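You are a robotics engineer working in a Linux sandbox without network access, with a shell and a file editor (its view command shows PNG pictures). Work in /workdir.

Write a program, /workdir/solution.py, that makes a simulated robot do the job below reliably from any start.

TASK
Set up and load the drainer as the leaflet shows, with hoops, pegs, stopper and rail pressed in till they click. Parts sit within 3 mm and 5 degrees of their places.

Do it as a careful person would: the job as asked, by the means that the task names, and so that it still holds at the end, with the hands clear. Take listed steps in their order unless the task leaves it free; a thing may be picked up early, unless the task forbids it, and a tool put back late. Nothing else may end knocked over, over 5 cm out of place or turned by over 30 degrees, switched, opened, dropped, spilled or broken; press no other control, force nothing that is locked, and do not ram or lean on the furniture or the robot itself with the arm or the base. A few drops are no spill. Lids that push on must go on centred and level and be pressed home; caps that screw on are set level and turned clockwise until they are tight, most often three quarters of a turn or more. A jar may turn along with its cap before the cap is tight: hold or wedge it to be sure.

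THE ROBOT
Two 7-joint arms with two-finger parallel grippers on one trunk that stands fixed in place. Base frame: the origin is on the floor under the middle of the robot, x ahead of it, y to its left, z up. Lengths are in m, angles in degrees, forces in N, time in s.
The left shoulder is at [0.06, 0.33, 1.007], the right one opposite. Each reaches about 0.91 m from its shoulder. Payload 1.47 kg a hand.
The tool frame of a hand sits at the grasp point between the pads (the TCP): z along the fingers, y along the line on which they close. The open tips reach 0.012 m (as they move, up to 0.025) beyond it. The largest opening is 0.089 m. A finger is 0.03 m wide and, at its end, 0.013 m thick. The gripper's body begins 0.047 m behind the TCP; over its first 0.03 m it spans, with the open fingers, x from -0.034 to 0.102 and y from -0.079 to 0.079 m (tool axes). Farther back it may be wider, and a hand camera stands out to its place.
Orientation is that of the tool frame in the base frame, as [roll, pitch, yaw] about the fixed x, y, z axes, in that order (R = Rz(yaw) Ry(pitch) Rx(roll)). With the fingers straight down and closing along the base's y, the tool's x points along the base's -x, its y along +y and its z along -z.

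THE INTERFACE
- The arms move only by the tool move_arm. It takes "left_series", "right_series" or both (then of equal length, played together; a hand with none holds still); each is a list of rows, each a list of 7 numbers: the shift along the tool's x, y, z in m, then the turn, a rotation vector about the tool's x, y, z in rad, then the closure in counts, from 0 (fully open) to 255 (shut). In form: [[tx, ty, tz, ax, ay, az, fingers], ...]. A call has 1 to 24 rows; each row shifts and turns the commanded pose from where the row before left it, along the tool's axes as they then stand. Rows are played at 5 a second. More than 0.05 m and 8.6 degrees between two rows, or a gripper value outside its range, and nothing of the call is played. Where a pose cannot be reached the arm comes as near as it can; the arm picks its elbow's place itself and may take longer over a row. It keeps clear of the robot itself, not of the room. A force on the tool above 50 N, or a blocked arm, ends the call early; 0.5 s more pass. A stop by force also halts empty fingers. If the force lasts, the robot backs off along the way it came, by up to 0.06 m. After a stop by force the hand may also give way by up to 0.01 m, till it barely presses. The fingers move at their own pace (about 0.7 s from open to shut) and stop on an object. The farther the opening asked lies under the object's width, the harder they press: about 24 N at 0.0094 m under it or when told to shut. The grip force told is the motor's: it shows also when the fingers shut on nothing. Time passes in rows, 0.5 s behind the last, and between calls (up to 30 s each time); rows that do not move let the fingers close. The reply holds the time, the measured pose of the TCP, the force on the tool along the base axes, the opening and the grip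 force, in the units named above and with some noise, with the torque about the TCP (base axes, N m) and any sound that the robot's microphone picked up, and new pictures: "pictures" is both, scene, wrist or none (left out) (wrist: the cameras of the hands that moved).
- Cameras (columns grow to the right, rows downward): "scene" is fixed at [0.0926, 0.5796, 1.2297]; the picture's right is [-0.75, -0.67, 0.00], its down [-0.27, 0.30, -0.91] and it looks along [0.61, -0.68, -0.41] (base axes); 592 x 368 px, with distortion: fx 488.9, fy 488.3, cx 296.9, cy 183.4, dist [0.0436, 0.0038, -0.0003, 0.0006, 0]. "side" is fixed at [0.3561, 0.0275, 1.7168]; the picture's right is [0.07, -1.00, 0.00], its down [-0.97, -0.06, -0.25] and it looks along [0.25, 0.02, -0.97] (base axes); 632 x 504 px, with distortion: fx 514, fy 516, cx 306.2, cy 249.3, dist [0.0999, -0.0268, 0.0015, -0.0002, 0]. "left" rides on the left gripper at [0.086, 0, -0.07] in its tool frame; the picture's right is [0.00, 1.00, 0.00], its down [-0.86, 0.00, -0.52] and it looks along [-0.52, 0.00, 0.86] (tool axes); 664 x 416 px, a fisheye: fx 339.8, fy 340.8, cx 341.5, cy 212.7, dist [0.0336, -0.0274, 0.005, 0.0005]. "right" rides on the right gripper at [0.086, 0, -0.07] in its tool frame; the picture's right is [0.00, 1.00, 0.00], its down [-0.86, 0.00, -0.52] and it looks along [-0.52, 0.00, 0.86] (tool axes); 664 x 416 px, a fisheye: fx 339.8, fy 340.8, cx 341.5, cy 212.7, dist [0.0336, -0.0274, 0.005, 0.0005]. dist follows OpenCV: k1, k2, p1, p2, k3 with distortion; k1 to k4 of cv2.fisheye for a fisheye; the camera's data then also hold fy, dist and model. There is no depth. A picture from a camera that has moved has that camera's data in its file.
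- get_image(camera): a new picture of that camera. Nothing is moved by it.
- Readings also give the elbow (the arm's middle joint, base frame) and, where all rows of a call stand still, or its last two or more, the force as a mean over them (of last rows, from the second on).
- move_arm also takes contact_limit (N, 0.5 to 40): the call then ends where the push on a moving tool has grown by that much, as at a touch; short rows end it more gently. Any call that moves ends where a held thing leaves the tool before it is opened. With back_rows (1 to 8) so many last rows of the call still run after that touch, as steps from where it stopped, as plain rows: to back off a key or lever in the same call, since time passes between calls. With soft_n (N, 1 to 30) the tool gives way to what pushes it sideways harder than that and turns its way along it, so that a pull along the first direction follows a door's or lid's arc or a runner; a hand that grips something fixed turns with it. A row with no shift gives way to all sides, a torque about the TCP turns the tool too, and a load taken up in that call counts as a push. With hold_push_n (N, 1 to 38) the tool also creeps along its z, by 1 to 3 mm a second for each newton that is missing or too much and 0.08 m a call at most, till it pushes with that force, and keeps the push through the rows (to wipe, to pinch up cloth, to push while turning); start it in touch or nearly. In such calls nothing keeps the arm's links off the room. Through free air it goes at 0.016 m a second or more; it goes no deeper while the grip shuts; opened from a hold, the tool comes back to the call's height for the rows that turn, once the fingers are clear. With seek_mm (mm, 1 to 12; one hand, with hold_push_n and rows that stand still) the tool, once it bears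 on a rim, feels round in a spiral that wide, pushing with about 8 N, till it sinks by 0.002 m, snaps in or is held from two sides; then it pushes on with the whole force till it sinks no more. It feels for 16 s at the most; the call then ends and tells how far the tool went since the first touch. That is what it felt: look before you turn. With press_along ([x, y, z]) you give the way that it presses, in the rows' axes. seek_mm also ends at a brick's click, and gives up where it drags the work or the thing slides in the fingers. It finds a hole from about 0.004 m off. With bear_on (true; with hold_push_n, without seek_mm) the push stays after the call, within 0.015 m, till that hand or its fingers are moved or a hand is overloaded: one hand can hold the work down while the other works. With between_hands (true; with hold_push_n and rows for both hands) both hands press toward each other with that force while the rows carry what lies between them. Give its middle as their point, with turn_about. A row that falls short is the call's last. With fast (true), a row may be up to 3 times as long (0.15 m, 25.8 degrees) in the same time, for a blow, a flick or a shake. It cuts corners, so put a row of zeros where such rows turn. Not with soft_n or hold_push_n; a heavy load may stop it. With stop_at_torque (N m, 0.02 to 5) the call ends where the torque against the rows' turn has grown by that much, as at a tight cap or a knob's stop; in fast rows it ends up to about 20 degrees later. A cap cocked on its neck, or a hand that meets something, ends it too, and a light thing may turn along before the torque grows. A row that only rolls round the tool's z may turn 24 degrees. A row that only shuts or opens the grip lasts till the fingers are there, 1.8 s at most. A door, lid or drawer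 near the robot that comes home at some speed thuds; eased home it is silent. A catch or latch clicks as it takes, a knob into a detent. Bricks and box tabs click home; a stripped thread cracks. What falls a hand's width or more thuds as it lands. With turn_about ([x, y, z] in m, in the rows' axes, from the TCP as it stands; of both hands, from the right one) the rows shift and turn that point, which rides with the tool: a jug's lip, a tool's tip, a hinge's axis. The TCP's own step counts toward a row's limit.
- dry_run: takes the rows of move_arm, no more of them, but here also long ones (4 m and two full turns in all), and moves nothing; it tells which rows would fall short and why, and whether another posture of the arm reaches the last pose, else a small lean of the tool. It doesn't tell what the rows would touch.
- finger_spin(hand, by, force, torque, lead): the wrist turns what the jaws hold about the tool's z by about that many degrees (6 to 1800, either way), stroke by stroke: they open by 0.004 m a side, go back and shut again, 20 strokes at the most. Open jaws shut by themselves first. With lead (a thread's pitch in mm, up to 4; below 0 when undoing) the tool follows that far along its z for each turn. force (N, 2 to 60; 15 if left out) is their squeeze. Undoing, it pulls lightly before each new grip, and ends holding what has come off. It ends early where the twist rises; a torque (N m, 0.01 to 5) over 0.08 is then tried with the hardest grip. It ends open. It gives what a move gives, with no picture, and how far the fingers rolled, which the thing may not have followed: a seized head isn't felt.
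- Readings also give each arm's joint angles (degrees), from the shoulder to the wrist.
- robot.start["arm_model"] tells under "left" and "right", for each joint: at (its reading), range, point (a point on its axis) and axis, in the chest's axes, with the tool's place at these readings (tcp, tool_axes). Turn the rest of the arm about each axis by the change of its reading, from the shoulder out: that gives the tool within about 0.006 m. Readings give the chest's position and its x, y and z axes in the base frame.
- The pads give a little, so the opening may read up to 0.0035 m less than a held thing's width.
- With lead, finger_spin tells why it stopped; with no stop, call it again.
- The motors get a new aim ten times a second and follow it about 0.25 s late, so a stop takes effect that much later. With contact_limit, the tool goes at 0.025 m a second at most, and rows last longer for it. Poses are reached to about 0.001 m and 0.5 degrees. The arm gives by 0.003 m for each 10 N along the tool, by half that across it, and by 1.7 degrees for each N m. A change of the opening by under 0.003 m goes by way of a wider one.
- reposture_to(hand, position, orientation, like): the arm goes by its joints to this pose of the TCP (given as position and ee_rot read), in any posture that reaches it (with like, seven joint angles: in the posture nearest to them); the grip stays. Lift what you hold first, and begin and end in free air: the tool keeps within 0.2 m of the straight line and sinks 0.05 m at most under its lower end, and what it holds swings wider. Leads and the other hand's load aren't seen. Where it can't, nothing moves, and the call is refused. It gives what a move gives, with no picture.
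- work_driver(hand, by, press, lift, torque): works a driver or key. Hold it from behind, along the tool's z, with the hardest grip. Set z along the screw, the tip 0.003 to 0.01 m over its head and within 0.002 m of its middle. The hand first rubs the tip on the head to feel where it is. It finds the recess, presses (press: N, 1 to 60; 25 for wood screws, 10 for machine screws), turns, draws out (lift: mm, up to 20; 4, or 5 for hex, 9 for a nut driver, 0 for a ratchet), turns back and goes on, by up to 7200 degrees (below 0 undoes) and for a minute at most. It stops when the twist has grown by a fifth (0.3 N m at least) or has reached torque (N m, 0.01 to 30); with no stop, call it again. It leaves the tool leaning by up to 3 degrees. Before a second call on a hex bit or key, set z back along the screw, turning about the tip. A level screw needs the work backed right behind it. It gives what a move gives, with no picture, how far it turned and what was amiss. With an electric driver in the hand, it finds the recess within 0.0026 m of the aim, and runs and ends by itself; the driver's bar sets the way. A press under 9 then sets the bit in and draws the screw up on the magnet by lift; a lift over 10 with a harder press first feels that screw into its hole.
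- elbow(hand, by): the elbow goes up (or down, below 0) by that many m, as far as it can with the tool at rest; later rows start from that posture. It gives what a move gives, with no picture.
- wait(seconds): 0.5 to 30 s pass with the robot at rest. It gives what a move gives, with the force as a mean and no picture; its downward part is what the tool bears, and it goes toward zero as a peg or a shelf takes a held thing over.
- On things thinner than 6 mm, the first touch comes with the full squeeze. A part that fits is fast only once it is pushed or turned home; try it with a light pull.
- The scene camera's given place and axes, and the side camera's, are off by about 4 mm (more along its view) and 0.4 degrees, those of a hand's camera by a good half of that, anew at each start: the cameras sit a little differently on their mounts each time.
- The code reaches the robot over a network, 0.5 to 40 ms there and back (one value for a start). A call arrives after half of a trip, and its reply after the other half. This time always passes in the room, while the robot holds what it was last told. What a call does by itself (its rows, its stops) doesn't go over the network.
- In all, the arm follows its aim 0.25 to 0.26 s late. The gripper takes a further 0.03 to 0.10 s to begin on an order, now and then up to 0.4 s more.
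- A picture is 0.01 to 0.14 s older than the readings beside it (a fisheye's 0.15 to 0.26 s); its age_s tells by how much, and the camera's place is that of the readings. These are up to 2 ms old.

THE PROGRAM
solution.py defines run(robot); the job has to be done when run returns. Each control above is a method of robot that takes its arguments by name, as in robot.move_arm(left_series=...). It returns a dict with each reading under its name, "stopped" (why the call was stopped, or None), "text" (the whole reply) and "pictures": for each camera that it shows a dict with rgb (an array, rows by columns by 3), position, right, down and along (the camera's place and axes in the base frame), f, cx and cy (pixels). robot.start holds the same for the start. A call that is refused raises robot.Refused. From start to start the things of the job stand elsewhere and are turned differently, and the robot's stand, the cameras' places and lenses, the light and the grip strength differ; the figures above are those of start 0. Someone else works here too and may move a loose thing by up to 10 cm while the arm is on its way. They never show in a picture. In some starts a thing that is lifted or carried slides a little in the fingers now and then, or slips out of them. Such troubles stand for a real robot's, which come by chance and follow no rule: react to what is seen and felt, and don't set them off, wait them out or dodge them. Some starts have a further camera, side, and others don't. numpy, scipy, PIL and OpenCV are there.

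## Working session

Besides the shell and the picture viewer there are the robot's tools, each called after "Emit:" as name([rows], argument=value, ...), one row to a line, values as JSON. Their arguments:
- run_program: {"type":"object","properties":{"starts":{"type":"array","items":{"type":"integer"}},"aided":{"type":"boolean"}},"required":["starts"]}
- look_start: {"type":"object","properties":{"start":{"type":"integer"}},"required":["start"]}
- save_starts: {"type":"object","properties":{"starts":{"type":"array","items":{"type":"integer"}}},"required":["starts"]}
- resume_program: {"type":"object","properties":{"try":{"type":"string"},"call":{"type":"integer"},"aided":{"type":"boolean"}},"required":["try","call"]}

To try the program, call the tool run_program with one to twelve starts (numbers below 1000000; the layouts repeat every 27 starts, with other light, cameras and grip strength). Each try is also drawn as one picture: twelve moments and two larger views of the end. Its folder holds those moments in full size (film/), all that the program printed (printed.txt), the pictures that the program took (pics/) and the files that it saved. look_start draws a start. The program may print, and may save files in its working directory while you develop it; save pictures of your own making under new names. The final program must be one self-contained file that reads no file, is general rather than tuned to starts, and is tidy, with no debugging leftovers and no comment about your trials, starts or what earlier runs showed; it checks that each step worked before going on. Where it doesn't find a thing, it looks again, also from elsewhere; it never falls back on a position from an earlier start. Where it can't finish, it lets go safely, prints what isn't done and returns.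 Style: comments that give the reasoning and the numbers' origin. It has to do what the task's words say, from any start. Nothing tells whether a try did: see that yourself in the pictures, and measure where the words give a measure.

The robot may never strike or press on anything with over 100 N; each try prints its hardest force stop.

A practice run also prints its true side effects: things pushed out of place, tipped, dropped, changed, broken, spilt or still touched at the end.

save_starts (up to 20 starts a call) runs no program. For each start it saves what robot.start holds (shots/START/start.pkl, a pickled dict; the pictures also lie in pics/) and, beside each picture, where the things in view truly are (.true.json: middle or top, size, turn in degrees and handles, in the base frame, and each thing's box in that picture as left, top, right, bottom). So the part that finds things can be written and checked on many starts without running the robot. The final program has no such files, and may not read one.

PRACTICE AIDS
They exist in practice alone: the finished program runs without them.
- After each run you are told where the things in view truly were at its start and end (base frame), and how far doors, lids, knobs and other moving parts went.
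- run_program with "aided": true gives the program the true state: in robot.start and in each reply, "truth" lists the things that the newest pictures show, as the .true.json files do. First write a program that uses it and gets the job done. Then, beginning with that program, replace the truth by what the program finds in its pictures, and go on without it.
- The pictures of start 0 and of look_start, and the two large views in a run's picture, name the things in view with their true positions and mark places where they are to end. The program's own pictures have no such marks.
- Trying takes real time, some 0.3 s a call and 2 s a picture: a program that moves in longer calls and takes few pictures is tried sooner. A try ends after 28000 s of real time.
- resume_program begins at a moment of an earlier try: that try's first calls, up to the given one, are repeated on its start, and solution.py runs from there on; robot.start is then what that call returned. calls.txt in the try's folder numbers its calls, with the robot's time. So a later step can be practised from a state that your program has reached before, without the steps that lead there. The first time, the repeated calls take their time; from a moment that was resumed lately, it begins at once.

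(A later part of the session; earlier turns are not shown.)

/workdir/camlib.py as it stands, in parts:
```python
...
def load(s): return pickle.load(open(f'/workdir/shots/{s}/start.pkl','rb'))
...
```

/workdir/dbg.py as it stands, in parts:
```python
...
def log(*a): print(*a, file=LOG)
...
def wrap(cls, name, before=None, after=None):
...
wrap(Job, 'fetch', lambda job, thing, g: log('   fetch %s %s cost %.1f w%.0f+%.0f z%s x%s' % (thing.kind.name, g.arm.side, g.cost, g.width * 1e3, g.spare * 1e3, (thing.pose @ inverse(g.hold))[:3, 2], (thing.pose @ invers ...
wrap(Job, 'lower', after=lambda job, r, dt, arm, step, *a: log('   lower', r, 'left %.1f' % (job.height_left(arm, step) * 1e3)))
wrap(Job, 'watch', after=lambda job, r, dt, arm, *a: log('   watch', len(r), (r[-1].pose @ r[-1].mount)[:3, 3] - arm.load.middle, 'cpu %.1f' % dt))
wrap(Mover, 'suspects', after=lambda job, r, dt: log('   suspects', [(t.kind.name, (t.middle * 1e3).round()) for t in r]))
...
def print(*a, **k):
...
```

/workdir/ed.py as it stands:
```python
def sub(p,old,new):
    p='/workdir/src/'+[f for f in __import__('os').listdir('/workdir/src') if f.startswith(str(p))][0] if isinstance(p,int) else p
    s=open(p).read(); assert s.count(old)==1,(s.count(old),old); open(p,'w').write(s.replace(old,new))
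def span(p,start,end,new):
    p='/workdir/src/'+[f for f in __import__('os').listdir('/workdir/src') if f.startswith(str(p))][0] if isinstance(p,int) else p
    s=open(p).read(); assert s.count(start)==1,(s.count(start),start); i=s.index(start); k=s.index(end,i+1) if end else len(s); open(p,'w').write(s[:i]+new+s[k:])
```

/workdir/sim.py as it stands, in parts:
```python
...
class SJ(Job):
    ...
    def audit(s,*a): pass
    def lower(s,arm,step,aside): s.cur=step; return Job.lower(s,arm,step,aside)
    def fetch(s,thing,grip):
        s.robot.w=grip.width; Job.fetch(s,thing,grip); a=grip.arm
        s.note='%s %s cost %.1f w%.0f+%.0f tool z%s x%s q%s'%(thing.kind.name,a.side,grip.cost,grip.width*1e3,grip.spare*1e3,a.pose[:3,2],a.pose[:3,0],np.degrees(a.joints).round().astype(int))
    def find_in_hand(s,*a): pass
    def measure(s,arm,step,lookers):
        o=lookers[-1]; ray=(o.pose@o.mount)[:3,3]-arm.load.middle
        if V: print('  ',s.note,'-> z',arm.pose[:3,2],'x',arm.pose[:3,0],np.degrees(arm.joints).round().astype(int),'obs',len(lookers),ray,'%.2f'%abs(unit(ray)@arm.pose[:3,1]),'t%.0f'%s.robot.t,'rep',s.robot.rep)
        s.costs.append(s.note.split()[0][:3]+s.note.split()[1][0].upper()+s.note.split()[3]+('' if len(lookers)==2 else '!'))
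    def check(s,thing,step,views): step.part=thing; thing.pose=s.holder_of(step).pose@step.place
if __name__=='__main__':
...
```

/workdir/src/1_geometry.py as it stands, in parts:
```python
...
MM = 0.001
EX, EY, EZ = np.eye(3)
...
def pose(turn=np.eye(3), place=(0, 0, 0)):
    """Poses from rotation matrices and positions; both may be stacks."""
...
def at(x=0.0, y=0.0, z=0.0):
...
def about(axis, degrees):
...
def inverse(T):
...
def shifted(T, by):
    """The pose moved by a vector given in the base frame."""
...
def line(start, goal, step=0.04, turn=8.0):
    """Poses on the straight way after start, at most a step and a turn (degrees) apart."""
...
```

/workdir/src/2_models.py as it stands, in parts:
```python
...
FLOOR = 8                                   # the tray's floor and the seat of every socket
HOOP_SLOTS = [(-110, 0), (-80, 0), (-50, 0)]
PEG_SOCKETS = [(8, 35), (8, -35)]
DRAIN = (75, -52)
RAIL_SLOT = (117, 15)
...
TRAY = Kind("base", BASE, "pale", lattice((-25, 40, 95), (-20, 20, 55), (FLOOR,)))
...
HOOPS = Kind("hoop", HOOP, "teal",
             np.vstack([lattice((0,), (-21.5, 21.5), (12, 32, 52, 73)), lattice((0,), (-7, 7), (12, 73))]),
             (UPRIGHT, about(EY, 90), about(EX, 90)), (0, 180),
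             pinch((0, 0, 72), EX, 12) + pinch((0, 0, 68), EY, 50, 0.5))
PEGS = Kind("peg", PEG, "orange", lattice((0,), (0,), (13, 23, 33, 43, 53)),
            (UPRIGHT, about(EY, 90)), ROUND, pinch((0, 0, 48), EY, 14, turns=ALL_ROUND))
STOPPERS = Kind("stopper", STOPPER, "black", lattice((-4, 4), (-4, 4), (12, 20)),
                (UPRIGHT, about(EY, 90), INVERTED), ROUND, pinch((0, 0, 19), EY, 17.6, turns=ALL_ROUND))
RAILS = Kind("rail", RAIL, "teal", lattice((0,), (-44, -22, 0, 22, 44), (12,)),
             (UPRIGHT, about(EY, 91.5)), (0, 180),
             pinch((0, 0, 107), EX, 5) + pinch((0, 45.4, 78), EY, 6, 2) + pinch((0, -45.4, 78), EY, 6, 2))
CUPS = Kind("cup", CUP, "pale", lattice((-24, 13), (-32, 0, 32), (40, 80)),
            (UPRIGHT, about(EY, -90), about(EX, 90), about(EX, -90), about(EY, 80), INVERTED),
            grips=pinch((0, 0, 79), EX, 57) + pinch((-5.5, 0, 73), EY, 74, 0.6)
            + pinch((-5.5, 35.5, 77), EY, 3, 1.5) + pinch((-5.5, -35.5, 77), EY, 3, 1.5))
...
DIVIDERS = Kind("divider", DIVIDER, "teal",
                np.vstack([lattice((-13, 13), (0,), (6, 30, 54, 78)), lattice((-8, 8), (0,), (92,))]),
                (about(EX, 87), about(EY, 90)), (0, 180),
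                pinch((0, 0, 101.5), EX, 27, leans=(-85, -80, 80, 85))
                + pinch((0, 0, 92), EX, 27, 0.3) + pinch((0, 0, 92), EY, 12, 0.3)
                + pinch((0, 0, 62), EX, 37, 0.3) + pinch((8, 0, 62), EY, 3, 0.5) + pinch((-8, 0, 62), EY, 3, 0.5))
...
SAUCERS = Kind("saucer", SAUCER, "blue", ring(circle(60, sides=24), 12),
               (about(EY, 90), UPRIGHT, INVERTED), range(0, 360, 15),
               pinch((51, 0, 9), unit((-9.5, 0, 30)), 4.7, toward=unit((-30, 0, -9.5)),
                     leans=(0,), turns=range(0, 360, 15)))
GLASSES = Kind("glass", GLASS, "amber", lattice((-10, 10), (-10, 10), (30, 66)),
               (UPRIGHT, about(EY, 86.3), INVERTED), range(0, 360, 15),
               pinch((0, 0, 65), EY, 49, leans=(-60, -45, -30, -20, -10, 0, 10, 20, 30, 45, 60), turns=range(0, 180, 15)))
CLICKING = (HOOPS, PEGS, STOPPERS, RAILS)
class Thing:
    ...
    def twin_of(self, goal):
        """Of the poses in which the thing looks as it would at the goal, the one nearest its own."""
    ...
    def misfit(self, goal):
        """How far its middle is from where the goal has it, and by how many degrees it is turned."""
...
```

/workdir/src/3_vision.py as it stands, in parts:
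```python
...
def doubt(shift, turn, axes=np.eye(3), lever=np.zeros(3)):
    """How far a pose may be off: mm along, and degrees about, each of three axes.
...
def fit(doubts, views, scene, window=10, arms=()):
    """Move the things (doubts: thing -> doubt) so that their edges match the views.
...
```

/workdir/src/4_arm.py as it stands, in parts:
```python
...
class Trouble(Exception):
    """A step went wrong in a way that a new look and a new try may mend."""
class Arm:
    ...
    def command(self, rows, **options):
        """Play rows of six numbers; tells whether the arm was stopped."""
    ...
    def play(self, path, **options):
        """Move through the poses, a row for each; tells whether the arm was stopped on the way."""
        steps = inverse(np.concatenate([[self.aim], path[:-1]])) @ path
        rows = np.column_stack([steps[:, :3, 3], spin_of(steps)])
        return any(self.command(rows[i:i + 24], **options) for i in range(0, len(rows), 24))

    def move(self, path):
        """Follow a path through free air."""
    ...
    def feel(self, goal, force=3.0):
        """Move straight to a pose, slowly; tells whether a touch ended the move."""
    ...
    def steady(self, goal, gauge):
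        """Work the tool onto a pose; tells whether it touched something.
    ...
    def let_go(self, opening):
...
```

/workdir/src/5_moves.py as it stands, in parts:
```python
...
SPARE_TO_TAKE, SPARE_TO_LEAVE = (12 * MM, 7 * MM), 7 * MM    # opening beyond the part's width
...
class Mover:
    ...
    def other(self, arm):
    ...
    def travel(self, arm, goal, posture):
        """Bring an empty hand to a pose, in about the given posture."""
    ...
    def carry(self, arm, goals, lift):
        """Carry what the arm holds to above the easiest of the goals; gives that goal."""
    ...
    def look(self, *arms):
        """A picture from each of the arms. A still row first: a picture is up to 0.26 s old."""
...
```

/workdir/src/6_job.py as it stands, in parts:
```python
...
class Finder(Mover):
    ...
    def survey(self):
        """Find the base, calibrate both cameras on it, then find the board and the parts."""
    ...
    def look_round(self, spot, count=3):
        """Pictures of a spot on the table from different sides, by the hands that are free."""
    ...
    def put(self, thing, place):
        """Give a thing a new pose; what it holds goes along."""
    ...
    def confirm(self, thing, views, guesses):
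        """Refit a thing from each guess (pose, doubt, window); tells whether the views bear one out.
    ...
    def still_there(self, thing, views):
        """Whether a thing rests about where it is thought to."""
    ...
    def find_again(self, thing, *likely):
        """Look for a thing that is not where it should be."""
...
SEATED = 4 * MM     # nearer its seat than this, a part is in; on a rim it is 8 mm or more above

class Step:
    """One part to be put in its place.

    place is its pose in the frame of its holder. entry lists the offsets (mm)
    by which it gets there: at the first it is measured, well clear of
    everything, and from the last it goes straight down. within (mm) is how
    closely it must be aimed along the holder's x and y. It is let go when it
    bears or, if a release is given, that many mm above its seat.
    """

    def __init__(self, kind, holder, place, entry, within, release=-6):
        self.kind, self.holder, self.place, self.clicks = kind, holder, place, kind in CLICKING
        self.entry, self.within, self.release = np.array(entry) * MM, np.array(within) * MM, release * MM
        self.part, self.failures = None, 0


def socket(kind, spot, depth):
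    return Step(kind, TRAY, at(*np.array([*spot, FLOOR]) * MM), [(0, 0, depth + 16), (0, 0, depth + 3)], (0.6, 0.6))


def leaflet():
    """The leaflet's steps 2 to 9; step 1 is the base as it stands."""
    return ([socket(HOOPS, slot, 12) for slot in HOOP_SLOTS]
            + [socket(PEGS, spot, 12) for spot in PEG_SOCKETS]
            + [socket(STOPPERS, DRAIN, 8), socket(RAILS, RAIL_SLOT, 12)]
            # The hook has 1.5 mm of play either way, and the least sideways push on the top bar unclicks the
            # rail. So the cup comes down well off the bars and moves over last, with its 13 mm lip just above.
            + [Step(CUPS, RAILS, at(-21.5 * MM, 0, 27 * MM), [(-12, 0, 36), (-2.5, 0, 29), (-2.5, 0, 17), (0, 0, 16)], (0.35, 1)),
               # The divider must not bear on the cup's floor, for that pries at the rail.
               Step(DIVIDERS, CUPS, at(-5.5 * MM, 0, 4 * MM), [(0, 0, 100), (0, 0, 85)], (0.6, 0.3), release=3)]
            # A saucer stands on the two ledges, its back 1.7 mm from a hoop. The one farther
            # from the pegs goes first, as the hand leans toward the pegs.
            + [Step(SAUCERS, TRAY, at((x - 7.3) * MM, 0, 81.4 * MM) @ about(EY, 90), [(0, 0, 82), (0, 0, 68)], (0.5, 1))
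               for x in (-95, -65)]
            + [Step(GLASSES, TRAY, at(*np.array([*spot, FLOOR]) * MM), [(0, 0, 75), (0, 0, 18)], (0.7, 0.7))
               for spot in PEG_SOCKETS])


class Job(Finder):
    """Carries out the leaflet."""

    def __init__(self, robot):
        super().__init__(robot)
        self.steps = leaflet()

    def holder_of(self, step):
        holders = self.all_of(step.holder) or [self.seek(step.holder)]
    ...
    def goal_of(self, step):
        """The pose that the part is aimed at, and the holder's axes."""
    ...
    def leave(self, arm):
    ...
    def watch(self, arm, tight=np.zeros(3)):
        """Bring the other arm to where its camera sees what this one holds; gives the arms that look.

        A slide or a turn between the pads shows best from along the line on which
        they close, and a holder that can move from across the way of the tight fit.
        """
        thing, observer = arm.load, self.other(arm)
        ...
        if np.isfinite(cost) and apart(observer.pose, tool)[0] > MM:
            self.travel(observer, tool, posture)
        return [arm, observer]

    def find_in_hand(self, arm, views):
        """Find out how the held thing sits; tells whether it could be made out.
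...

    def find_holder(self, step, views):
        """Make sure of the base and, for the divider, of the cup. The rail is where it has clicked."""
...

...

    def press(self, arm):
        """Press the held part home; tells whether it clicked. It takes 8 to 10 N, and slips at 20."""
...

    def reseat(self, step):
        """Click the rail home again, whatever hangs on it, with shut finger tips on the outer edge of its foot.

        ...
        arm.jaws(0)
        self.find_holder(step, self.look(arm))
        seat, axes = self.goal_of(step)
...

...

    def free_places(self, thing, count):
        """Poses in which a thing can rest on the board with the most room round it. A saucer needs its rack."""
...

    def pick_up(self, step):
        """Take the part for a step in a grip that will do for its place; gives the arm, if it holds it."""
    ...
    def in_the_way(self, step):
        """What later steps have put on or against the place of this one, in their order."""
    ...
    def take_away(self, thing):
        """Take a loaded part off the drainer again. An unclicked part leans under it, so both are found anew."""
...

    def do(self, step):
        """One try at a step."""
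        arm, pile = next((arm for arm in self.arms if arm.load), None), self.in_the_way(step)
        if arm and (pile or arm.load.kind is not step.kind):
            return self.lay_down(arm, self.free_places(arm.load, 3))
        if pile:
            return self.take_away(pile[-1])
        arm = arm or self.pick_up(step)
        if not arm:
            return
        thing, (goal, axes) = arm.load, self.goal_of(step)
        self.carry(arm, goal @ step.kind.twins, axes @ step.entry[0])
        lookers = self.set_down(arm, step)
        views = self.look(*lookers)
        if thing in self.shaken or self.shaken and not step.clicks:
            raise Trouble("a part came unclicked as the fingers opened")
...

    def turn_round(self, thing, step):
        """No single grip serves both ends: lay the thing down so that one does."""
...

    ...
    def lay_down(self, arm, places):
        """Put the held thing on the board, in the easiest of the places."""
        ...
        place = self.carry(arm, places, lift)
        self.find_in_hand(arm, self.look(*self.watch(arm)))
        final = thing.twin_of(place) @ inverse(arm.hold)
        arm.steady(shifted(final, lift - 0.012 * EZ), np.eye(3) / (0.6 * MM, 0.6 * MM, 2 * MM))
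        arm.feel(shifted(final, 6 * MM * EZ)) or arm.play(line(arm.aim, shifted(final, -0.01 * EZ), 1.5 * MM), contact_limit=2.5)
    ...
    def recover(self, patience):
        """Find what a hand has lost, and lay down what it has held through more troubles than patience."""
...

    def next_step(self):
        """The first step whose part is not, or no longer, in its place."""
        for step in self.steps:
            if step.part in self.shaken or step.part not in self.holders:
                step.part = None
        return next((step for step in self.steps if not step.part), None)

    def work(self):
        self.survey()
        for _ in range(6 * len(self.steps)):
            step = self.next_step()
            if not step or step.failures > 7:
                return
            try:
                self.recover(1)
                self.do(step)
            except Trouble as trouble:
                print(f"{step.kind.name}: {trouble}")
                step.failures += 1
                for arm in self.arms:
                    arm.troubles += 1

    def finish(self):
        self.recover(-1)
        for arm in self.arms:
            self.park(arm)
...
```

```bash
cd /workdir && sed -n 157,216p runs/031_start2/log.txt | cut -c1-200; grep -n "pop" runs/0[0-2]*/log.txt | cut -c1-170 | head -40
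```

```text
== step 3 peg call 109 t260
   fetch peg left cost 0.2 w14+12 z[ 0.34 -0.   -0.94] x[ 0.94 -0.01  0.34]
  #110 t268 r n14  p[ 417.3 -419.8 1051.6] e[-2.7  0.2  1.6] F[0 1 0] w88.9  
  #111 t272 r reposture_to n0  p[ 419.8 -420.2 1049.6]  F[0 0 0] w88.9  
  #112 t276 l n18  p[549.5 -30.5 880.2] e[ 1.4 -0.5 -0.3] F[ 0  0 -1] w56.9  
  #113 t277 l n2  p[549.5 -30.5 880.2] e[ 1.4 -0.5 -0.3] F[0 0 0] w25.8  
  #114 t278 l n1  p[549.5 -30.5 880.2] e[ 1.4 -0.5 -0.3] F[0 0 0] w25.8  
      fit peg match 0.79 tint 0.76 n[6] moved [0.1 0.  0. ] 0.0deg err[-0.  -0.1 -0.4] tilt 0.4/0 cpu 0.3
  #115 t281 l n9 c3.0 p[548.2 -30.8 836.5] e[-0.1 -0.8  0.9] F[ 0 -1 -1] w25.8  
  #116 t282 l n5 c3.0 p[555.7 -30.9 816.4] e[ 0.3 -0.9  0.6] F[ 0  0 -1] w25.8  
  #117 t283 l n1 c3.0 p[556.8 -30.4 812.1] e[ 0.1 -0.3  0.1] F[0 0 1] w25.8  
  #118 t284 l n2  p[556.7 -30.3 812.1] e[-0.  -0.2  0.1] F[ 0  0 -1] w14.1  
  #119 t285 l n3  p[556.2 -29.1 825. ] e[-0.5  1.   1. ] F[-1  1  0] w14.1  
  #120 t289 l n12  p[731.1  37.7 848.6] e[-0.5  0.7 -0.4] F[-1 -1 -1] w14.1  
  #121 t294 r n15  p[ 748.  -215.2  923.8] e[0.7 1.6 0.2] F[ 0  0 -1] w88.9  
   watch 2 [ 0.06 -0.35  0.13] cpu 2.0
  #122 t295 l n1  p[730.9  37.6 848.6] e[-0.7  0.6 -0.4] F[0 1 0] w14.1  
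      fit peg match 0.73 tint 0.49 n[10, 3] moved [ 0.2 -0.   0.2] 0.8deg err[-0.4 -0.4 -0.6] tilt 0.6/1 cpu 1.1
      fit base match 0.77 tint 0.54 n[197, 89] moved [ 0.2 -0.   0.2] 0.0deg err[ 0.3 -0.   1. ] tilt 0.0/0 cpu 0.8
  #123 t298 l n3 c3.0 p[731.1  37.4 838.1] e[0.1 0.4 0.4] F[ 1  0 -1] w14.1  
  #124 t299 l n1 c3.0 p[731.2  37.3 835.8] e[0.2 0.3 0.1] F[ 1  0 -1] w14.1  
  #125 t303 l n19 c2.5 p[730.4  36.9 821.3]  F[1 0 2] w14.1 TOUCH16 
   lower True left 0.6
  #126 t305 l n12 c13 p[731.4  36.9 820.1]  F[0 1 1] w14.1 TOUCH6 heard: snap
   press True
  #127 t306 l n2  p[730.9  37.7 820.1] e[-0.5  0.8  0. ] F[0 0 0] w21.7  heard: pop
   suspects [('peg', array([737.,  37., 789.]))]
  #128 t307 l n5  p[722.1  38.7 886.1] e[ 0.2  1.  -2.3] F[0 0 0] w21.7  
  #129 t308 l n1  p[722.2  38.7 886.1] e[ 0.3  1.  -2.3] F[0 0 0] w21.7  
>> peg: a part came unclicked as the fingers opened
== step 3 peg call 129 t308
   fetch peg left cost 0.1 w14+12 z[ 0.3  -0.17 -0.94] x[ 0.81 -0.47  0.35]
  #130 t312 l n9  p[724.2  44.4 887.8] e[-0.9  1.  -1. ] F[1 0 0] w21.7  
  #131 t313 l n2  p[724.3  44.4 887.8] e[-0.8  1.  -1. ] F[0 0 0] w25.7  
  #132 t314 l n1  p[724.2  44.3 887.8] e[-0.9  0.9 -1. ] F[ 1  0 -1] w25.7  
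      fit peg match 0.82 tint 0.58 n[6] moved [-0.1 -0.2  0. ] 0.1deg err[ 0.5 -0.3  0.1] tilt 0.2/0 cpu 0.2
  #133 t316 l n9 c3.0 p[724.9  43.8 843.6] e[-0.2  0.6 -0.3] F[1 0 0] w25.7  
  #134 t318 l n5 c3.0 p[730.8  39.4 823.7] e[-0.5 -0.2 -0.5] F[0 1 1] w25.7  
  #135 t319 l n1 c3.0 p[732.5  39.6 820.5] e[-0.   0.7  0.1] F[-1  0  0] w25.7  
  #136 t320 l n2  p[732.7  39.3 821.1] e[0.2 0.4 0.7] F[1 0 0] w14.2  
  #137 t321 l n3  p[732.4  40.4 831.8] e[-0.1  1.5 -0.6] F[0 0 0] w14.2  heard: pop
   suspects [('peg', array([736.,  38., 800.]))]
  #138 t323 l n5  p[732.2  40.  848.8] e[-0.   0.8 -0.2] F[0 0 0] w14.2  
   watch 2 [ 0.06 -0.35  0.13] cpu 1.4
  #139 t325 l n1  p[732.2  39.9 849. ] e[-0.   0.7 -0. ] F[0 0 0] w14.2  
      fit peg match 0.80 tint 0.43 n[10, 4] moved [ 0. -0. -0.] 1.6deg err[ 0.2 -0.3  0.6] tilt 1.4/0 cpu 1.3
      fit base match 0.79 tint 0.57 n[197, 90] moved [-1.   0.8  0.3] 0.0deg err[ 0.1 -0.2  1.1] tilt 0.0/0 cpu 0.9
  #140 t329 l n3 c3.0 p[730.8  39.8 837.9] e[-0.7  0.1 -0. ] F[ 0 -1 -1] w14.2  
  #141 t329 l n1 c3.0 p[731.9  41.  835.7] e[ 0.4  1.3 -0.2] F[0 0 0] w14.2  
  #142 t330 l n1 c3.0 p[731.9  39.8 835.6] e[ 0.4  0.1 -0.3] F[-1  0  0] w14.2  
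  #143 t334 l n19 c2.5 p[731.1  40.4 822.1]  F[-1  0  1] w14.2 TOUCH15 
   lower True left 1.2
  #144 t336 l n12 c13 p[731.5  40.2 820.8]  F[-1  1  0] w14.2 TOUCH6 heard: snap
   press True
  #145 t337 l n2  p[731.8  39.9 821.3] e[ 0.3 -0.3  0.5] F[ 0  0 -1] w20.6  
  #146 t338 l n5  p[723.7  44.6 889.2] e[-0.2  0.  -0.3] F[ 0 -1  0] w20.6  
  #147 t339 l n1  p[724.   44.3 889.6] e[ 0.1 -0.3  0.1] F[ 0  1 -1] w20.6  
      fit base match 0.80 tint 0.57 n[168, 84] moved [-0.9  0.7  0.2] 0.0deg err[ 0.1 -0.3  1. ] tilt 0.0/0 cpu 1.4
      fit peg match 0.85 tint 0.57 n[6, 5] moved [-0.3  0.3  0. ] 0.1deg err[ 0.7 -0.7  0.6] tilt 0.1/0 cpu 0.1
>> peg: in place, 0.5 mm and 0.1 degrees off
runs/012_start0/log.txt:84:  #52 t129 move l n2  p[698.  105.4 840.2] F[ 0.1 -1.1  0.4] w11.9  heard: pop
runs/012_start0/log.txt:115:  #73 t166 move l n2  p[698.8 105.6 840.1] F[ 0.9 -0.3 -0.1] w11.9  heard: pop
runs/012_start3/log.txt:86:  #54 t141 move l n2  p[698.6 156.1 842.2] F[ 0.3 -0.6  0.8] w12.2  heard: pop
runs/012_start3/log.txt:197:  #135 t273 move l n2  p[702.   97.6 835. ] F[ 0.6 -0.8  0.4] w49.7  heard: pop
runs/012_start5/log.txt:85:  #53 t142 move l n6  p[700.5  54.2 872.2] F[0.5 0.4 0.1] w12.0  heard: pop
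runs/012_start5/log.txt:117:  #75 t176 move l n2  p[698.2  54.7 840.8] F[-0.1  0.1  0.7] w11.8  heard: pop
runs/018_start0/log.txt:437:  #298 t653 r n3 c3.0 p[715.2 -96.6 894. ] e[-0.1 -0.7  0.1] F[ 0  0 -1] w56.8  heard: pop
runs/018_start5/log.txt:322:  #212 t475 r n3 c3.0 p[ 714.6 -144.2  895.1]  F[ 0  0 -1] w57.2 TOUCH3 heard: pop
runs/019_start0/log.txt:91:  #64 t165 r n19 c2.5 p[ 714.2 -100.1  875.2]  F[0 1 0] w56.7 TOUCH16 heard: pop
runs/019_start1/log.txt:91:  #64 t173 r n20 c2.5 p[ 715.5 -193.4  865.6]  F[0 0 0] w73.9 TOUCH17 heard: pop
runs/019_start3/log.txt:119:  #84 t241 r n19 c2.5 p[714.8 -49.  887.7]  F[0 0 0] w56.7 TOUCH11 heard: pop
runs/019_start5/log.txt:125:  #86 t229 r n24 c2.5 p[ 693.5 -142.4  911.6] e[ 0.8 -0.7 -0.6] F[ 0 -1  0] w28.3  heard: pop
runs/021_start5/log.txt:50:  #56 t137 r n4  p[ 715.6 -173.8  905.6] e[-0.3 -0.9 -9.6] F[ 0 -2  1] w0.0  heard: pop
runs/024_start5/log.txt:32:  #62 t147 r n18  p[ 670.5 -172.5  909.9] e[-0.5 -0.4 -5.7] F[0 0 0] w0.0  heard: pop
runs/025_start5/log.txt:6:  #49 t124 r n4  p[ 715.5 -184.6  887.5] e[-0.4  1.3 -0.7] F[1 0 0] w0.0  heard: pop
runs/026_start5/log.txt:45:  #69 t155 r n5  p[ 716.  -185.9  883.6] e[ 0.1 -0.  -0.6] F[1 0 0] w0.0  heard: pop
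runs/029_start14/log.txt:321:  #219 t514 l n2  p[711.2   0.9 873.5] e[ 0.2  0.6 -0.7] F[0 0 1] w57.1  heard: pop
runs/029_start5/log.txt:299:  #202 t462 r n2  p[ 714.3 -151.5  883.1] e[-0.7 -1.3  0.1] F[-1  0  0] w64.4  heard: pop
runs/029_start7/log.txt:99:  #70 t175 l n2  p[701.6  77.9 837.4] e[ 0.5  1.  -0.5] F[0 0 0] w56.8  heard: pop
runs/029_start7/log.txt:359:  #250 t670 r n10 c2 p[ 713.3 -100.   880.8] e[-1.1  0.3  0.2] F[0 1 0] w57.0  heard: pop
```

```bash
cd /workdir && cp -r src src_bak_ctx2 && cat > /tmp/e1.py <<'EOF'
import sys; sys.path.insert(0,'/workdir')
from ed import *
span(6,'class Step:','class Job(Finder):','''class Step:
    """One part to be put in its place.

    place is its pose in the frame of its holder, whose axes serve for the rest.
    entry lists the offsets (mm) by which it gets there: at the first it is
    measured, well clear of everything, and from the last it goes straight down.
    within (mm) is how closely it must be aimed along x and y. Once it is in,
    it settles by sag and can lie off by play (mm along, degrees about the axes).
    """

    def __init__(self, kind, holder, place, entry, within, play=(0.4, 0.4), sag=np.eye(4)):
        self.kind, self.holder, self.place, self.clicks = kind, holder, place, kind in CLICKING
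        self.entry, self.within, self.play, self.sag = np.array(entry) * MM, np.array(within) * MM, play, sag
        self.part, self.failures = None, 0


def on_floor(spot):
    return at(*np.array([*spot, FLOOR]) * MM)


def socket(kind, spot, depth):
    return Step(kind, TRAY, on_floor(spot), [(0, 0, depth + 16), (0, 0, depth + 3)], (0.6, 0.6))


def leaflet():
    """The leaflet's steps 2 to 9; step 1 is the base as it stands."""
    return ([socket(HOOPS, slot, 12) for slot in HOOP_SLOTS]
            + [socket(PEGS, spot, 12) for spot in PEG_SOCKETS]
            + [socket(STOPPERS, DRAIN, 8), socket(RAILS, RAIL_SLOT, 12)]
            # The hook has 1.5 mm of play either way, and half a newton sideways on the top bar unclicks the
            # rail. So the cup comes down well off the bars and moves over last, with its 13 mm lip just above.
            # Let go, it swings about its hook till it rests on the lower bar.
            + [Step(CUPS, RAILS, at(-21.5 * MM, 0, 27 * MM), [(-12, 0, 36), (-2.5, 0, 29), (-2.5, 0, 17), (0, 0, 16)],
                    (0.35, 0.8), ((0.6, 2, 0.4), (0.2, 0.6, 0.4)), at(z=0.085) @ about(EY, -1.5) @ at(z=-0.085)),
               # The divider's foot meets the cup's mouth 81 mm, and its ribs 76 mm, above its seat.
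               Step(DIVIDERS, CUPS, at(-5.5 * MM, 0, 4 * MM), [(0, 0, 100), (0, 0, 85), (0, 0, 80)],
                    (0.6, 0.3), ((1, 0.6, 0.7), (0.6, 1, 1)))]
            # A saucer stands on the two ledges, its back 1.7 mm from a hoop. The one farther
            # from the pegs goes first, as the hand leans toward the pegs.
            + [Step(SAUCERS, TRAY, at((x - 7.3) * MM, 0, 81.4 * MM) @ about(EY, 90), [(0, 0, 82), (0, 0, 68)],
                    (0.5, 1), ((1.5, 0.4, 0.3), (0.3, 2, 1.5))) for x in (-95, -65)]
            + [Step(GLASSES, TRAY, on_floor(spot), [(0, 0, 75), (0, 0, 18)], (0.7, 0.7), ((1.5, 1.5, 0.3), 0.3))
               for spot in PEG_SOCKETS])


''')
span(6,'    def find_holder(self, step, views):','    def press(self, arm):','''    def step_of(self, kind):
        return next(step for step in self.steps if step.kind is kind)

    def find_base(self, views):
        base = self.holder_of(self.steps[0])
        if not self.still_there(base, views):
            self.find_again(base)
            raise Trouble("the base is not where it had been")

    def locate(self, step, views):
        """Refit a part that has been put in; tells whether it sits within the task's 3 mm and 5 degrees."""
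        thing, (goal, axes) = step.part, self.goal_of(step)
        there = thing.twin_of(goal)
        # Its seat leaves it little play, and that steadies the fit. A rail that is unclicked leans.
        seated = [(there @ step.sag, doubt(*step.play, axes), 8)]
        if step.kind is RAILS:
            seated += [(there @ about(EY, lean), doubt(0.5, 1.2), 8) for lean in (-7.5, 7.5, -4, 4)]
        seen = (self.confirm(thing, views, seated)
                or self.confirm(thing, views, [(thing.pose, doubt(3, 3), 16), (there, doubt(6, 6), 24)]))
        distance, angle = thing.misfit(goal)
        good = seen and distance < 3 * MM and angle < (2.5 if step.clicks else 5)
        if good and step.clicks:        # then it sits exactly on its seat
            self.put(thing, goal)
        return good

    def check(self, step, views):
        """Make sure that a part sits in its place; a doubt is settled by two more pictures."""
        thing = step.part
        if self.locate(step, views):
            return
        views = views + self.look_round(thing.middle, 2)
        if self.locate(step, views):
            return
        there = self.still_there(thing, views)
        if step.clicks:
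            self.fast.discard(thing)
            self.shaken.add(thing)
        if not (there and step.kind is RAILS):
            step.part = None
        if not there:
            self.find_again(thing)
        raise Trouble(f"the {thing.kind.name} does not sit in its place")

    def review(self):
        """Look at the drainer from three sides and check the rail and the load, for one part may nudge another."""
        views = self.look_round(self.holder_of(self.steps[0]).middle)
        self.find_base(views)
        for step in self.steps[self.steps.index(self.step_of(RAILS)):]:
            if step.part:
                self.check(step, views)

    def measure(self, arm, step, views):
        """Find the held thing in the fingers, and what it is to go into."""
        if not self.find_in_hand(arm, views):
            raise Trouble(f"the {step.kind.name} cannot be made out in the hand")
        self.find_base(views)
        if step.holder is CUPS:
            self.check(self.step_of(CUPS), views)

    def height_left(self, arm, step):
        return arm.load.pose[2, 3] - self.goal_of(step)[0][2, 3]

    def aim(self, arm, step, aside):
        """Bring the held thing to the end of its entry, aside of it the way it fits tightest; tells whether it is there."""
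        goal, axes = self.goal_of(step)
        final = shifted(arm.load.twin_of(goal) @ inverse(arm.hold), aside * axes[:, np.argmin(step.within)])
        stations = shifted(final, step.entry[1:] @ axes.T)
        return not (any(arm.feel(shifted(station, 2 * MM * EZ)) for station in stations)
                    or arm.steady(stations[-1], axes / (*step.within, 1.2 * MM)))

    def land(self, arm, step):
        """Let the held thing down till it bears; tells whether it got in."""
        # Short rows where it enters and where it lands, for the arm stops 0.25 s late.
        top = step.entry[-1, 2] / MM
        heights = top - np.r_[np.arange(1, 13, 0.9), np.arange(15, 120, 3.5)]
        heights = np.r_[heights[heights > 5], np.arange(3.6, -6.1, -1.2)]
        arm.play(shifted(arm.aim, (heights[:, None] - top) * MM * EZ), contact_limit=2.5 if step.clicks else 2)
        if step.clicks and self.height_left(arm, step) > SEATED:
            # It stands on the socket's rim. A harder push than this would turn it between the pads.
            arm.command(np.zeros((5, 6)), hold_push_n=4, seek_mm=3, press_along=(-arm.pose[2, :3]).tolist())
        return self.height_left(arm, step) < SEATED and (not step.clicks or self.press(arm))

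    def sink(self, arm, step, height, force):
        """Let the held thing down to a height above its seat; gives the height that it has then.

        Every row scatters the tool anew, so near the rail they are as few as can be.
        """
        way = (height - self.height_left(arm, step)) * self.goal_of(step)[1][:, 2]
        arm.play(line(arm.aim, shifted(arm.aim, way), 0.03), contact_limit=force)
        return self.height_left(arm, step)

    def hang(self, arm, step):
        """Let the cup down to a millimetre above the bar: to bear on it would pry at the rail."""
        height = self.sink(arm, step, 0.9 * MM, 3)
        if 1.6 * MM < height < SEATED:
            height = self.sink(arm, step, 1.0 * MM, 3)
        return height < SEATED

    def slide_in(self, arm, step):
        """Set the divider into its groove and guide it down, but for the end: on the cup's floor it would pry too."""
        return self.sink(arm, step, 67 * MM, 2) < 72 * MM and self.sink(arm, step, 15 * MM, 2) < 65 * MM

''')
span(6,'        self.find_holder(step, self.look(arm))','    def free_places(','''        self.find_base(self.look(arm))
        seat, axes = self.goal_of(step)
        near, push = seat @ edge @ at(z=-8 * MM), axes @ about(EY, 20)[:3, 2]
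        for _ in range(4):
            if step.part in self.shaken and not (arm.feel(near) or arm.steady(near, np.eye(3) / MM)):
                arm.play(line(arm.aim, shifted(arm.aim, -0.03 * push), 2.5 * MM), contact_limit=18)
                arm.move(line(arm.aim, arm.aim @ at(z=-0.01), 4 * MM))
        arm.move(line(arm.aim, seat @ outside, 0.02))
        # Unclicked, it could not stand upright under the cup: then the pop was a false alarm.
        if (step.part in self.shaken and step.part in self.holders.values()
                and self.locate(step, self.look_round(step.part.middle, 2))):
            self.shaken.remove(step.part)
            self.fast.add(step.part)
        if step.part in self.shaken:
            step.part = None
            raise Trouble("the rail will not click where it stands")
        self.put(step.part, seat)
        self.review()

    def set_down(self, arm, step):
        """Set the held thing down in the place over which it is, and check it."""
        lookers = self.watch(arm, self.goal_of(step)[1][:, 1] * (step.holder is CUPS))
        lower = {CUPS: self.hang, DIVIDERS: self.slide_in}.get(step.kind, self.land)
        for aside in (0, 0.7, -0.7, 0, 1.3, -1.3):
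            self.measure(arm, step, self.look(*lookers))
            above, unclicked = arm.pose, self.shaken - {arm.load}
            if self.aim(arm, step, aside * MM) and self.shaken - {arm.load} == unclicked and lower(arm, step):
                break
            arm.move(line(arm.aim, shifted(arm.aim, (above - arm.aim)[2, 3] * EZ), 0.03))
            arm.move(line(arm.aim, above, 0.01))
            if self.shaken - {arm.load} != unclicked:
                raise Trouble(f"the {step.kind.name} has unclicked a part")
        else:
            raise Trouble(f"the {step.kind.name} will not go into its place")
        step.part, self.holders[arm.load] = arm.load, self.holder_of(step)
        arm.let_go(arm.width + SPARE_TO_LEAVE)
        self.leave(arm)
        views = self.look(*lookers)
        if self.shaken - unclicked:
            raise Trouble("a part has come unclicked")
        self.find_base(views)
        self.check(step, views)

''')
span(6,'    def do(self, step):','    def turn_round(','''    def do(self, step):
        """One try at a step."""
        arm, pile = next((arm for arm in self.arms if arm.load), None), self.in_the_way(step)
        if arm and (pile or step.part or arm.load.kind is not step.kind):
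            self.lay_down(arm, self.free_places(arm.load, 3))
        elif step.part:
            self.reseat(step)
        elif pile:
            self.take_away(pile[-1])
        elif arm := arm or self.pick_up(step):
            goal, axes = self.goal_of(step)
            self.carry(arm, goal @ step.kind.twins, axes @ step.entry[0])
            self.set_down(arm, step)

''')
span(6,'    def next_step(self):','    def finish(self):','''    def next_step(self):
        """The first step whose part is not, or no longer, in its place. Only the rail is clicked again where it stands."""
        for step in self.steps:
            if step.part not in self.holders or step.part in self.shaken and step.kind is not RAILS:
                step.part = None
        return next((step for step in self.steps if not step.part or step.part in self.shaken), None)

    def work(self):
        self.survey()
        for _ in range(6 * len(self.steps)):
            step = self.next_step()
            if step and step.failures > 7:
                return
            try:
                self.recover(1)
                if not step:
                    return self.review()
                self.do(step)
            except Trouble as trouble:
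                print(f"{step.kind.name if step else 'review'}: {trouble}")
                (step or self.steps[-1]).failures += 1
                for arm in self.arms:
                    arm.troubles += 1

''')
EOF
python3 /tmp/e1.py && grep -n "find_holder\|\.lower\|release" src/*.py
```

```text
(no output)
```

```bash
cd /workdir && cat > /tmp/e2.py <<'EOF'
import sys; sys.path.insert(0,'/workdir')
from ed import *
sub(6,'''        for step in self.steps[self.steps.index(self.step_of(RAILS)):]:
            if step.part:
                self.check(step, views)
''','''        for step in self.steps:
            if step.part and (step.kind is RAILS or not step.clicks):
                self.check(step, views)
''')
sub(6,'''    def step_of(self, kind):
        return next(step for step in self.steps if step.kind is kind)

''','')
span(6,'    def measure(self, arm, step, views):','    def height_left(','''    def check_holders(self, step, views):
        """Make sure of the base, and of the parts that are to carry this one."""
        if step.holder is TRAY:
            return self.find_base(views)
        below = next(other for other in self.steps if other.kind is step.holder)
        self.check_holders(below, views)
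        self.check(below, views)

''')
sub(6,'''        return self.sink(arm, step, 67 * MM, 2) < 72 * MM and self.sink(arm, step, 15 * MM, 2) < 65 * MM
''','''        entered = self.sink(arm, step, 67 * MM, 2) < 72 * MM
        if entered:
            self.sink(arm, step, 20 * MM, 2)
        return entered
''')
sub(6,'''        lookers = self.watch(arm, self.goal_of(step)[1][:, 1] * (step.holder is CUPS))
        lower =''','''        lower =''')
sub(6,'''            self.measure(arm, step, self.look(*lookers))
''','''            self.watch(arm, self.goal_of(step)[1][:, 1] * (step.holder is CUPS))
            views = self.look(*self.arms)
            if not self.find_in_hand(arm, views):
                raise Trouble(f"the {step.kind.name} cannot be made out in the hand")
            self.check_holders(step, views)
''')
sub(6,'''        views = self.look(*lookers)
        if self.shaken - unclicked:
            raise Trouble("a part has come unclicked")
        self.find_base(views)
''','''        views = self.look(*self.arms)
        if self.shaken - unclicked:
            raise Trouble("a part has come unclicked")
        self.check_holders(step, views)
''')
sub(6,'''what this one holds; gives the arms that look.''','''what this one holds.''')
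sub(6,'''            self.travel(observer, tool, posture)
        return [arm, observer]
''','''            self.travel(observer, tool, posture)
''')
sub(6,'''        self.find_in_hand(arm, self.look(*self.watch(arm)))
''','''        self.watch(arm)
        self.find_in_hand(arm, self.look(*self.arms))
''')
sub(6,'''                (step or self.steps[-1]).failures += 1
''','''                if step:
                    step.failures += 1
''')
sub(4,'''        steps = inverse(np.concatenate([[self.aim], path[:-1]])) @ path
''','''        path = np.concatenate([[self.aim], *map(functools.partial(line, step=0.049, turn=8.5), [self.aim, *path], path)])
        steps = inverse(path[:-1]) @ path[1:]
''')
sub('dbg.py',"wrap(Job, 'lower', after=lambda job, r, dt, arm, step, *a: log('   lower', r, 'left %.1f' % (job.height_left(arm, step) * 1e3)))",
"""def _off(job, arm, step):
    goal, axes = job.goal_of(step); return ((arm.load.pose - arm.load.twin_of(goal))[:3, 3] @ axes * 1e3).round(1)
for _n in ('aim', 'land', 'sink'): wrap(Job, _n, after=lambda job, r, dt, arm, step, *a, _n=_n: log('   ' + _n, step.kind.name, r if _n != 'sink' else '', _off(job, arm, step)))
def _loc(job, r, dt, step, views):
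    d, a = step.part.misfit(job.goal_of(step)[0]); log('   locate', step.kind.name, r, '%.1f mm %.1f deg' % (d * 1e3, a))
wrap(Job, 'locate', after=_loc)
wrap(Job, 'review', lambda job: log('== review'))""")
sub('dbg.py',"log('   watch', len(r), (r[-1].pose @ r[-1].mount)[:3, 3]","log('   watch', (job.other(arm).pose @ job.other(arm).mount)[:3, 3]")
span('sim.py',"    def lower(s,arm,step,aside)","    def fetch(","    def aim(s,arm,step,aside): s.cur=step; s.told(arm); return Job.aim(s,arm,step,aside)\n")
sub('sim.py',"    def find_in_hand(s,*a): pass\n    def measure(s,arm,step,lookers):\n        o=lookers[-1];","    def find_in_hand(s,*a): return True\n    def told(s,arm):\n        lookers=s.arms; o=s.other(arm);")
sub('sim.py',"    def check(s,thing,step,views): step.part=thing; thing.pose=s.holder_of(step).pose@step.place","    def check(s,step,views): step.part.pose=s.holder_of(step).pose@step.place")
EOF
python3 /tmp/e2.py && python3 mk.py && export OMP_NUM_THREADS=1 OPENBLAS_NUM_THREADS=1 && (timeout 400 python3 -u sim.py 10 > /tmp/s10.txt 2>&1 & timeout 400 python3 -u sim.py 1 > /tmp/s1.txt 2>&1; wait); cat /tmp/s10.txt /tmp/s1.txt | cut -c1-260
```

```text
   hoop left cost 0.1 w12+12 tool z[ 0. -0. -1.] x[1. 0. 0.] q[ 25  22  -2 108   1  50  22] -> z [ 0. -0. -1.] x [1. 0. 0.] [15 42 -5 73  4 66  9] obs 2 [-0.05 -0.28  0.1 ] 0.92 t85 rep 5
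   hoop left cost 0.6 w50+12 tool z[-0. -0. -1.] x[ 0. -1.  0.] q[  9  20  10 113  -5  47 -68] -> z [-0. -0. -1.] x [ 0. -1.  0.] [  9  44   8  71  -6  66 -73] obs 2 [-0.27 -0.1   0.1 ] 0.88 t128 rep 7
   hoop left cost 0.7 w50+12 tool z[-0. -0. -1.] x[ 0. -1.  0.] q[  5  18   9 116  -4  46 -73] -> z [-0. -0. -1.] x [ 0. -1.  0.] [ 11  46   9  67  -7  67 -71] obs 2 [-0.27 -0.1   0.1 ] 0.88 t170 rep 9
   peg left cost 0.2 w14+12 tool z[ 0.15 -0.09 -0.98] x[ 0.85 -0.49  0.17] q[ 29  26   3 110  -3  34   4] -> z [ 0.15 -0.09 -0.98] x [ 0.85 -0.49  0.17] [ 18  49   2  66   1  55 -11] obs 2 [-0.14 -0.24  0.1 ] 0.94 t210 rep 11
   peg left cost 0.1 w14+12 tool z[ 0. -0. -1.] x[0.5  0.87 0.  ] q[ 40  29 -13 104   8  49  82] -> z [ 0. -0. -1.] x [0.5  0.87 0.  ] [ 31  44 -14  75  11  63  76] obs 2 [-0.1  -0.17  0.23] 0.00 t250 rep 13
   stopper right cost 1.7 w18+12 tool z[ 0.02  0.34 -0.94] x[0.05 0.94 0.34] q[  25   24  -17  116   41   43 -109] -> z [-0.17  0.3  -0.94] x [-0.47  0.81  0.34] [  29   56   -9   58   29   71 -107] obs 2 [-0.05  0.28  0.1 ] 0.32 t287 rep 14
   rail right cost 0.1 w5+12 tool z[ 0.34 -0.   -0.94] x[ 0.94 -0.    0.34] q[ 24  35  -3  89 -10  38  29] -> z [ 0.34 -0.   -0.94] x [ 0.94 -0.    0.34] [ 29  41  -2  75 -10  47  34] obs 2 [-0.05  0.28  0.1 ] 0.93 t320 rep 15
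cup: there is no way to carry the cup
cup: there is no way to carry the cup
   cup right cost 1.6 w57+12 tool z[-0.17  0.3  -0.94] x[-0.47  0.81  0.34] q[ -10   44   27   77    1   69 -109] -> z [ 0.34  0.   -0.94] x [ 0.94 -0.    0.34] [ 31  45  -1  67 -12  51  36] obs 2 [0.05 0.28 0.11] 0.92 t381 rep 15
   divider right cost 4.8 w27+12 tool z[ 0.06 -0.11 -0.99] x[-0.48  0.87 -0.12] q[ 17  36  19  99 -24  50 -70] -> z [ 0.98  0.   -0.17] x [ 0.17 -0.    0.98] [ 13  59  52  85  42 -73 -62] obs 2 [0.05 0.28 0.03] 0.98 t411 rep 15
   saucer left cost 0.1 w5+12 tool z[ 0.25  0.29 -0.93] x[0.97 0.   0.26] q[ 12  30  -3  95 -24  46  27] -> z [ 0.25  0.3  -0.92] x [0.97 0.   0.26] [ 20  28   0  82 -24  64  32] obs 2 [ 0.06 -0.35  0.13] 0.80 t453 rep 17
   saucer left cost 0.2 w5+12 tool z[ 0.25  0.29 -0.93] x[0.97 0.   0.26] q[  6  28  -5  97 -23  43  20] -> z [ 0.25  0.3  -0.92] x [0.97 0.   0.26] [ 22  30   1  78 -24  67  34] obs 2 [ 0.06 -0.32  0.13] 0.78 t481 rep 17
   glass left cost 1.1 w49+12 tool z[-0.   -0.34 -0.94] x[ 0.   -0.94  0.34] q[ -20   19   18  117   19   48 -106] -> z [ 0.09 -0.33 -0.94] x [ 0.24 -0.91  0.34] [  4  47  18  63   5  61 -62] obs 2 [-0.28 -0.    0.11] 0.90 t522 rep 18
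   glass left cost 0.4 w49+12 tool z[ 0.  0. -1.] x[-0.26 -0.97 -0.  ] q[ -18   18   14  117   -6   46 -106] -> z [-0.  0. -1.] x [-0.71 -0.71 -0.  ] [   7   42   24   69  -17   72 -105] obs 2 [ 0.05 -0.28  0.11] 0.77 t563 rep 19
10 done 13 t 606 rep 20 cpu 49 arms 0.019 hooL0.1 hooL0.6 hooL0.7 pegL0.2 pegL0.1 stoR1.7 raiR0.1 cupR1.6 divR4.8 sauL0.1 sauL0.2 glaL1.1 glaL0.4
   hoop left cost 0.1 w12+12 tool z[ 0.17 -0.   -0.98] x[0.98 0.   0.17] q[ 37  36   6  88 -13  49  50] -> z [ 0.17 -0.   -0.98] x [0.98 0.   0.17] [ 26  50   5  62 -10  60  33] obs 2 [-0.05 -0.28  0.1 ] 0.92 t85 rep 5
   hoop right cost 1.0 w50+12 tool z[-0.    0.34 -0.94] x[ 0.   -0.94 -0.34] q[ 26  27   3 105  25  41 101] -> z [-0.    0.34 -0.94] x [ 0.   -0.94 -0.34] [ 20  49   0  64  21  62 100] obs 2 [-0.27  0.1   0.1 ] 0.88 t128 rep 7
   hoop right cost 0.8 w50+12 tool z[-0.    0.17 -0.98] x[ 0.   -0.98 -0.17] q[ 30  26  -3 106  14  45 108] -> z [-0.    0.17 -0.98] x [ 0.   -0.98 -0.17] [ 23  50  -4  61  14  66 105] obs 2 [-0.27  0.1   0.1 ] 0.88 t166 rep 9
   peg right cost 0.2 w14+12 tool z[ 0.15  0.09 -0.98] x[0.85 0.49 0.17] q[ 10  18  11 122  -3  30  -7] -> z [ 0.15  0.09 -0.98] x [0.85 0.49 0.17] [ 12  48   9  70  -5  53 -10] obs 2 [-0.26  0.1   0.1 ] 0.72 t208 rep 11
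   peg right cost 0.1 w14+12 tool z[ 0.15  0.09 -0.98] x[0.85 0.49 0.17] q[  5  16  11 126  -1  29 -14] -> z [ 0.15  0.09 -0.98] x [0.85 0.49 0.17] [11 34 10 94 -5 43 -8] obs 2 [-0.05  0.28  0.1 ] 0.88 t244 rep 12
   stopper right cost 0.5 w18+12 tool z[ 0. -0. -1.] x[ 0.99 -0.1   0.  ] q[ -3  28  -1 107   1  44   1] -> z [ 0. -0. -1.] x [1. 0. 0.] [10 36  5 92 -3 53 16] obs 2 [-0.05  0.28  0.1 ] 0.93 t270 rep 12
   rail right cost 0.0 w5+12 tool z[ 0. -0. -1.] x[1. 0. 0.] q[ 2 41  3 73 -2 67  5] -> z [ 0. -0. -1.] x [1. 0. 0.] [ 7 43  4 64 -3 72 11] obs 2 [-0.05  0.28  0.1 ] 0.93 t294 rep 12
   cup right cost 1.5 w74+12 tool z[ 0.14 -0.1  -0.98] x[ 0.79 -0.59  0.17] q[ 1 45 -7 75 -1 52 34] -> z [ 0.    0.17 -0.98] x [0.   0.98 0.17] [ -3  45  21  66  -5  69 -77] obs 2 [-0.26 -0.1   0.11] 0.88 t334 rep 13
divider: no grip on the divider is within reach
divider: no grip on the divider is within reach
divider: no grip on the divider is within reach
divider: no grip on the divider is within reach
```

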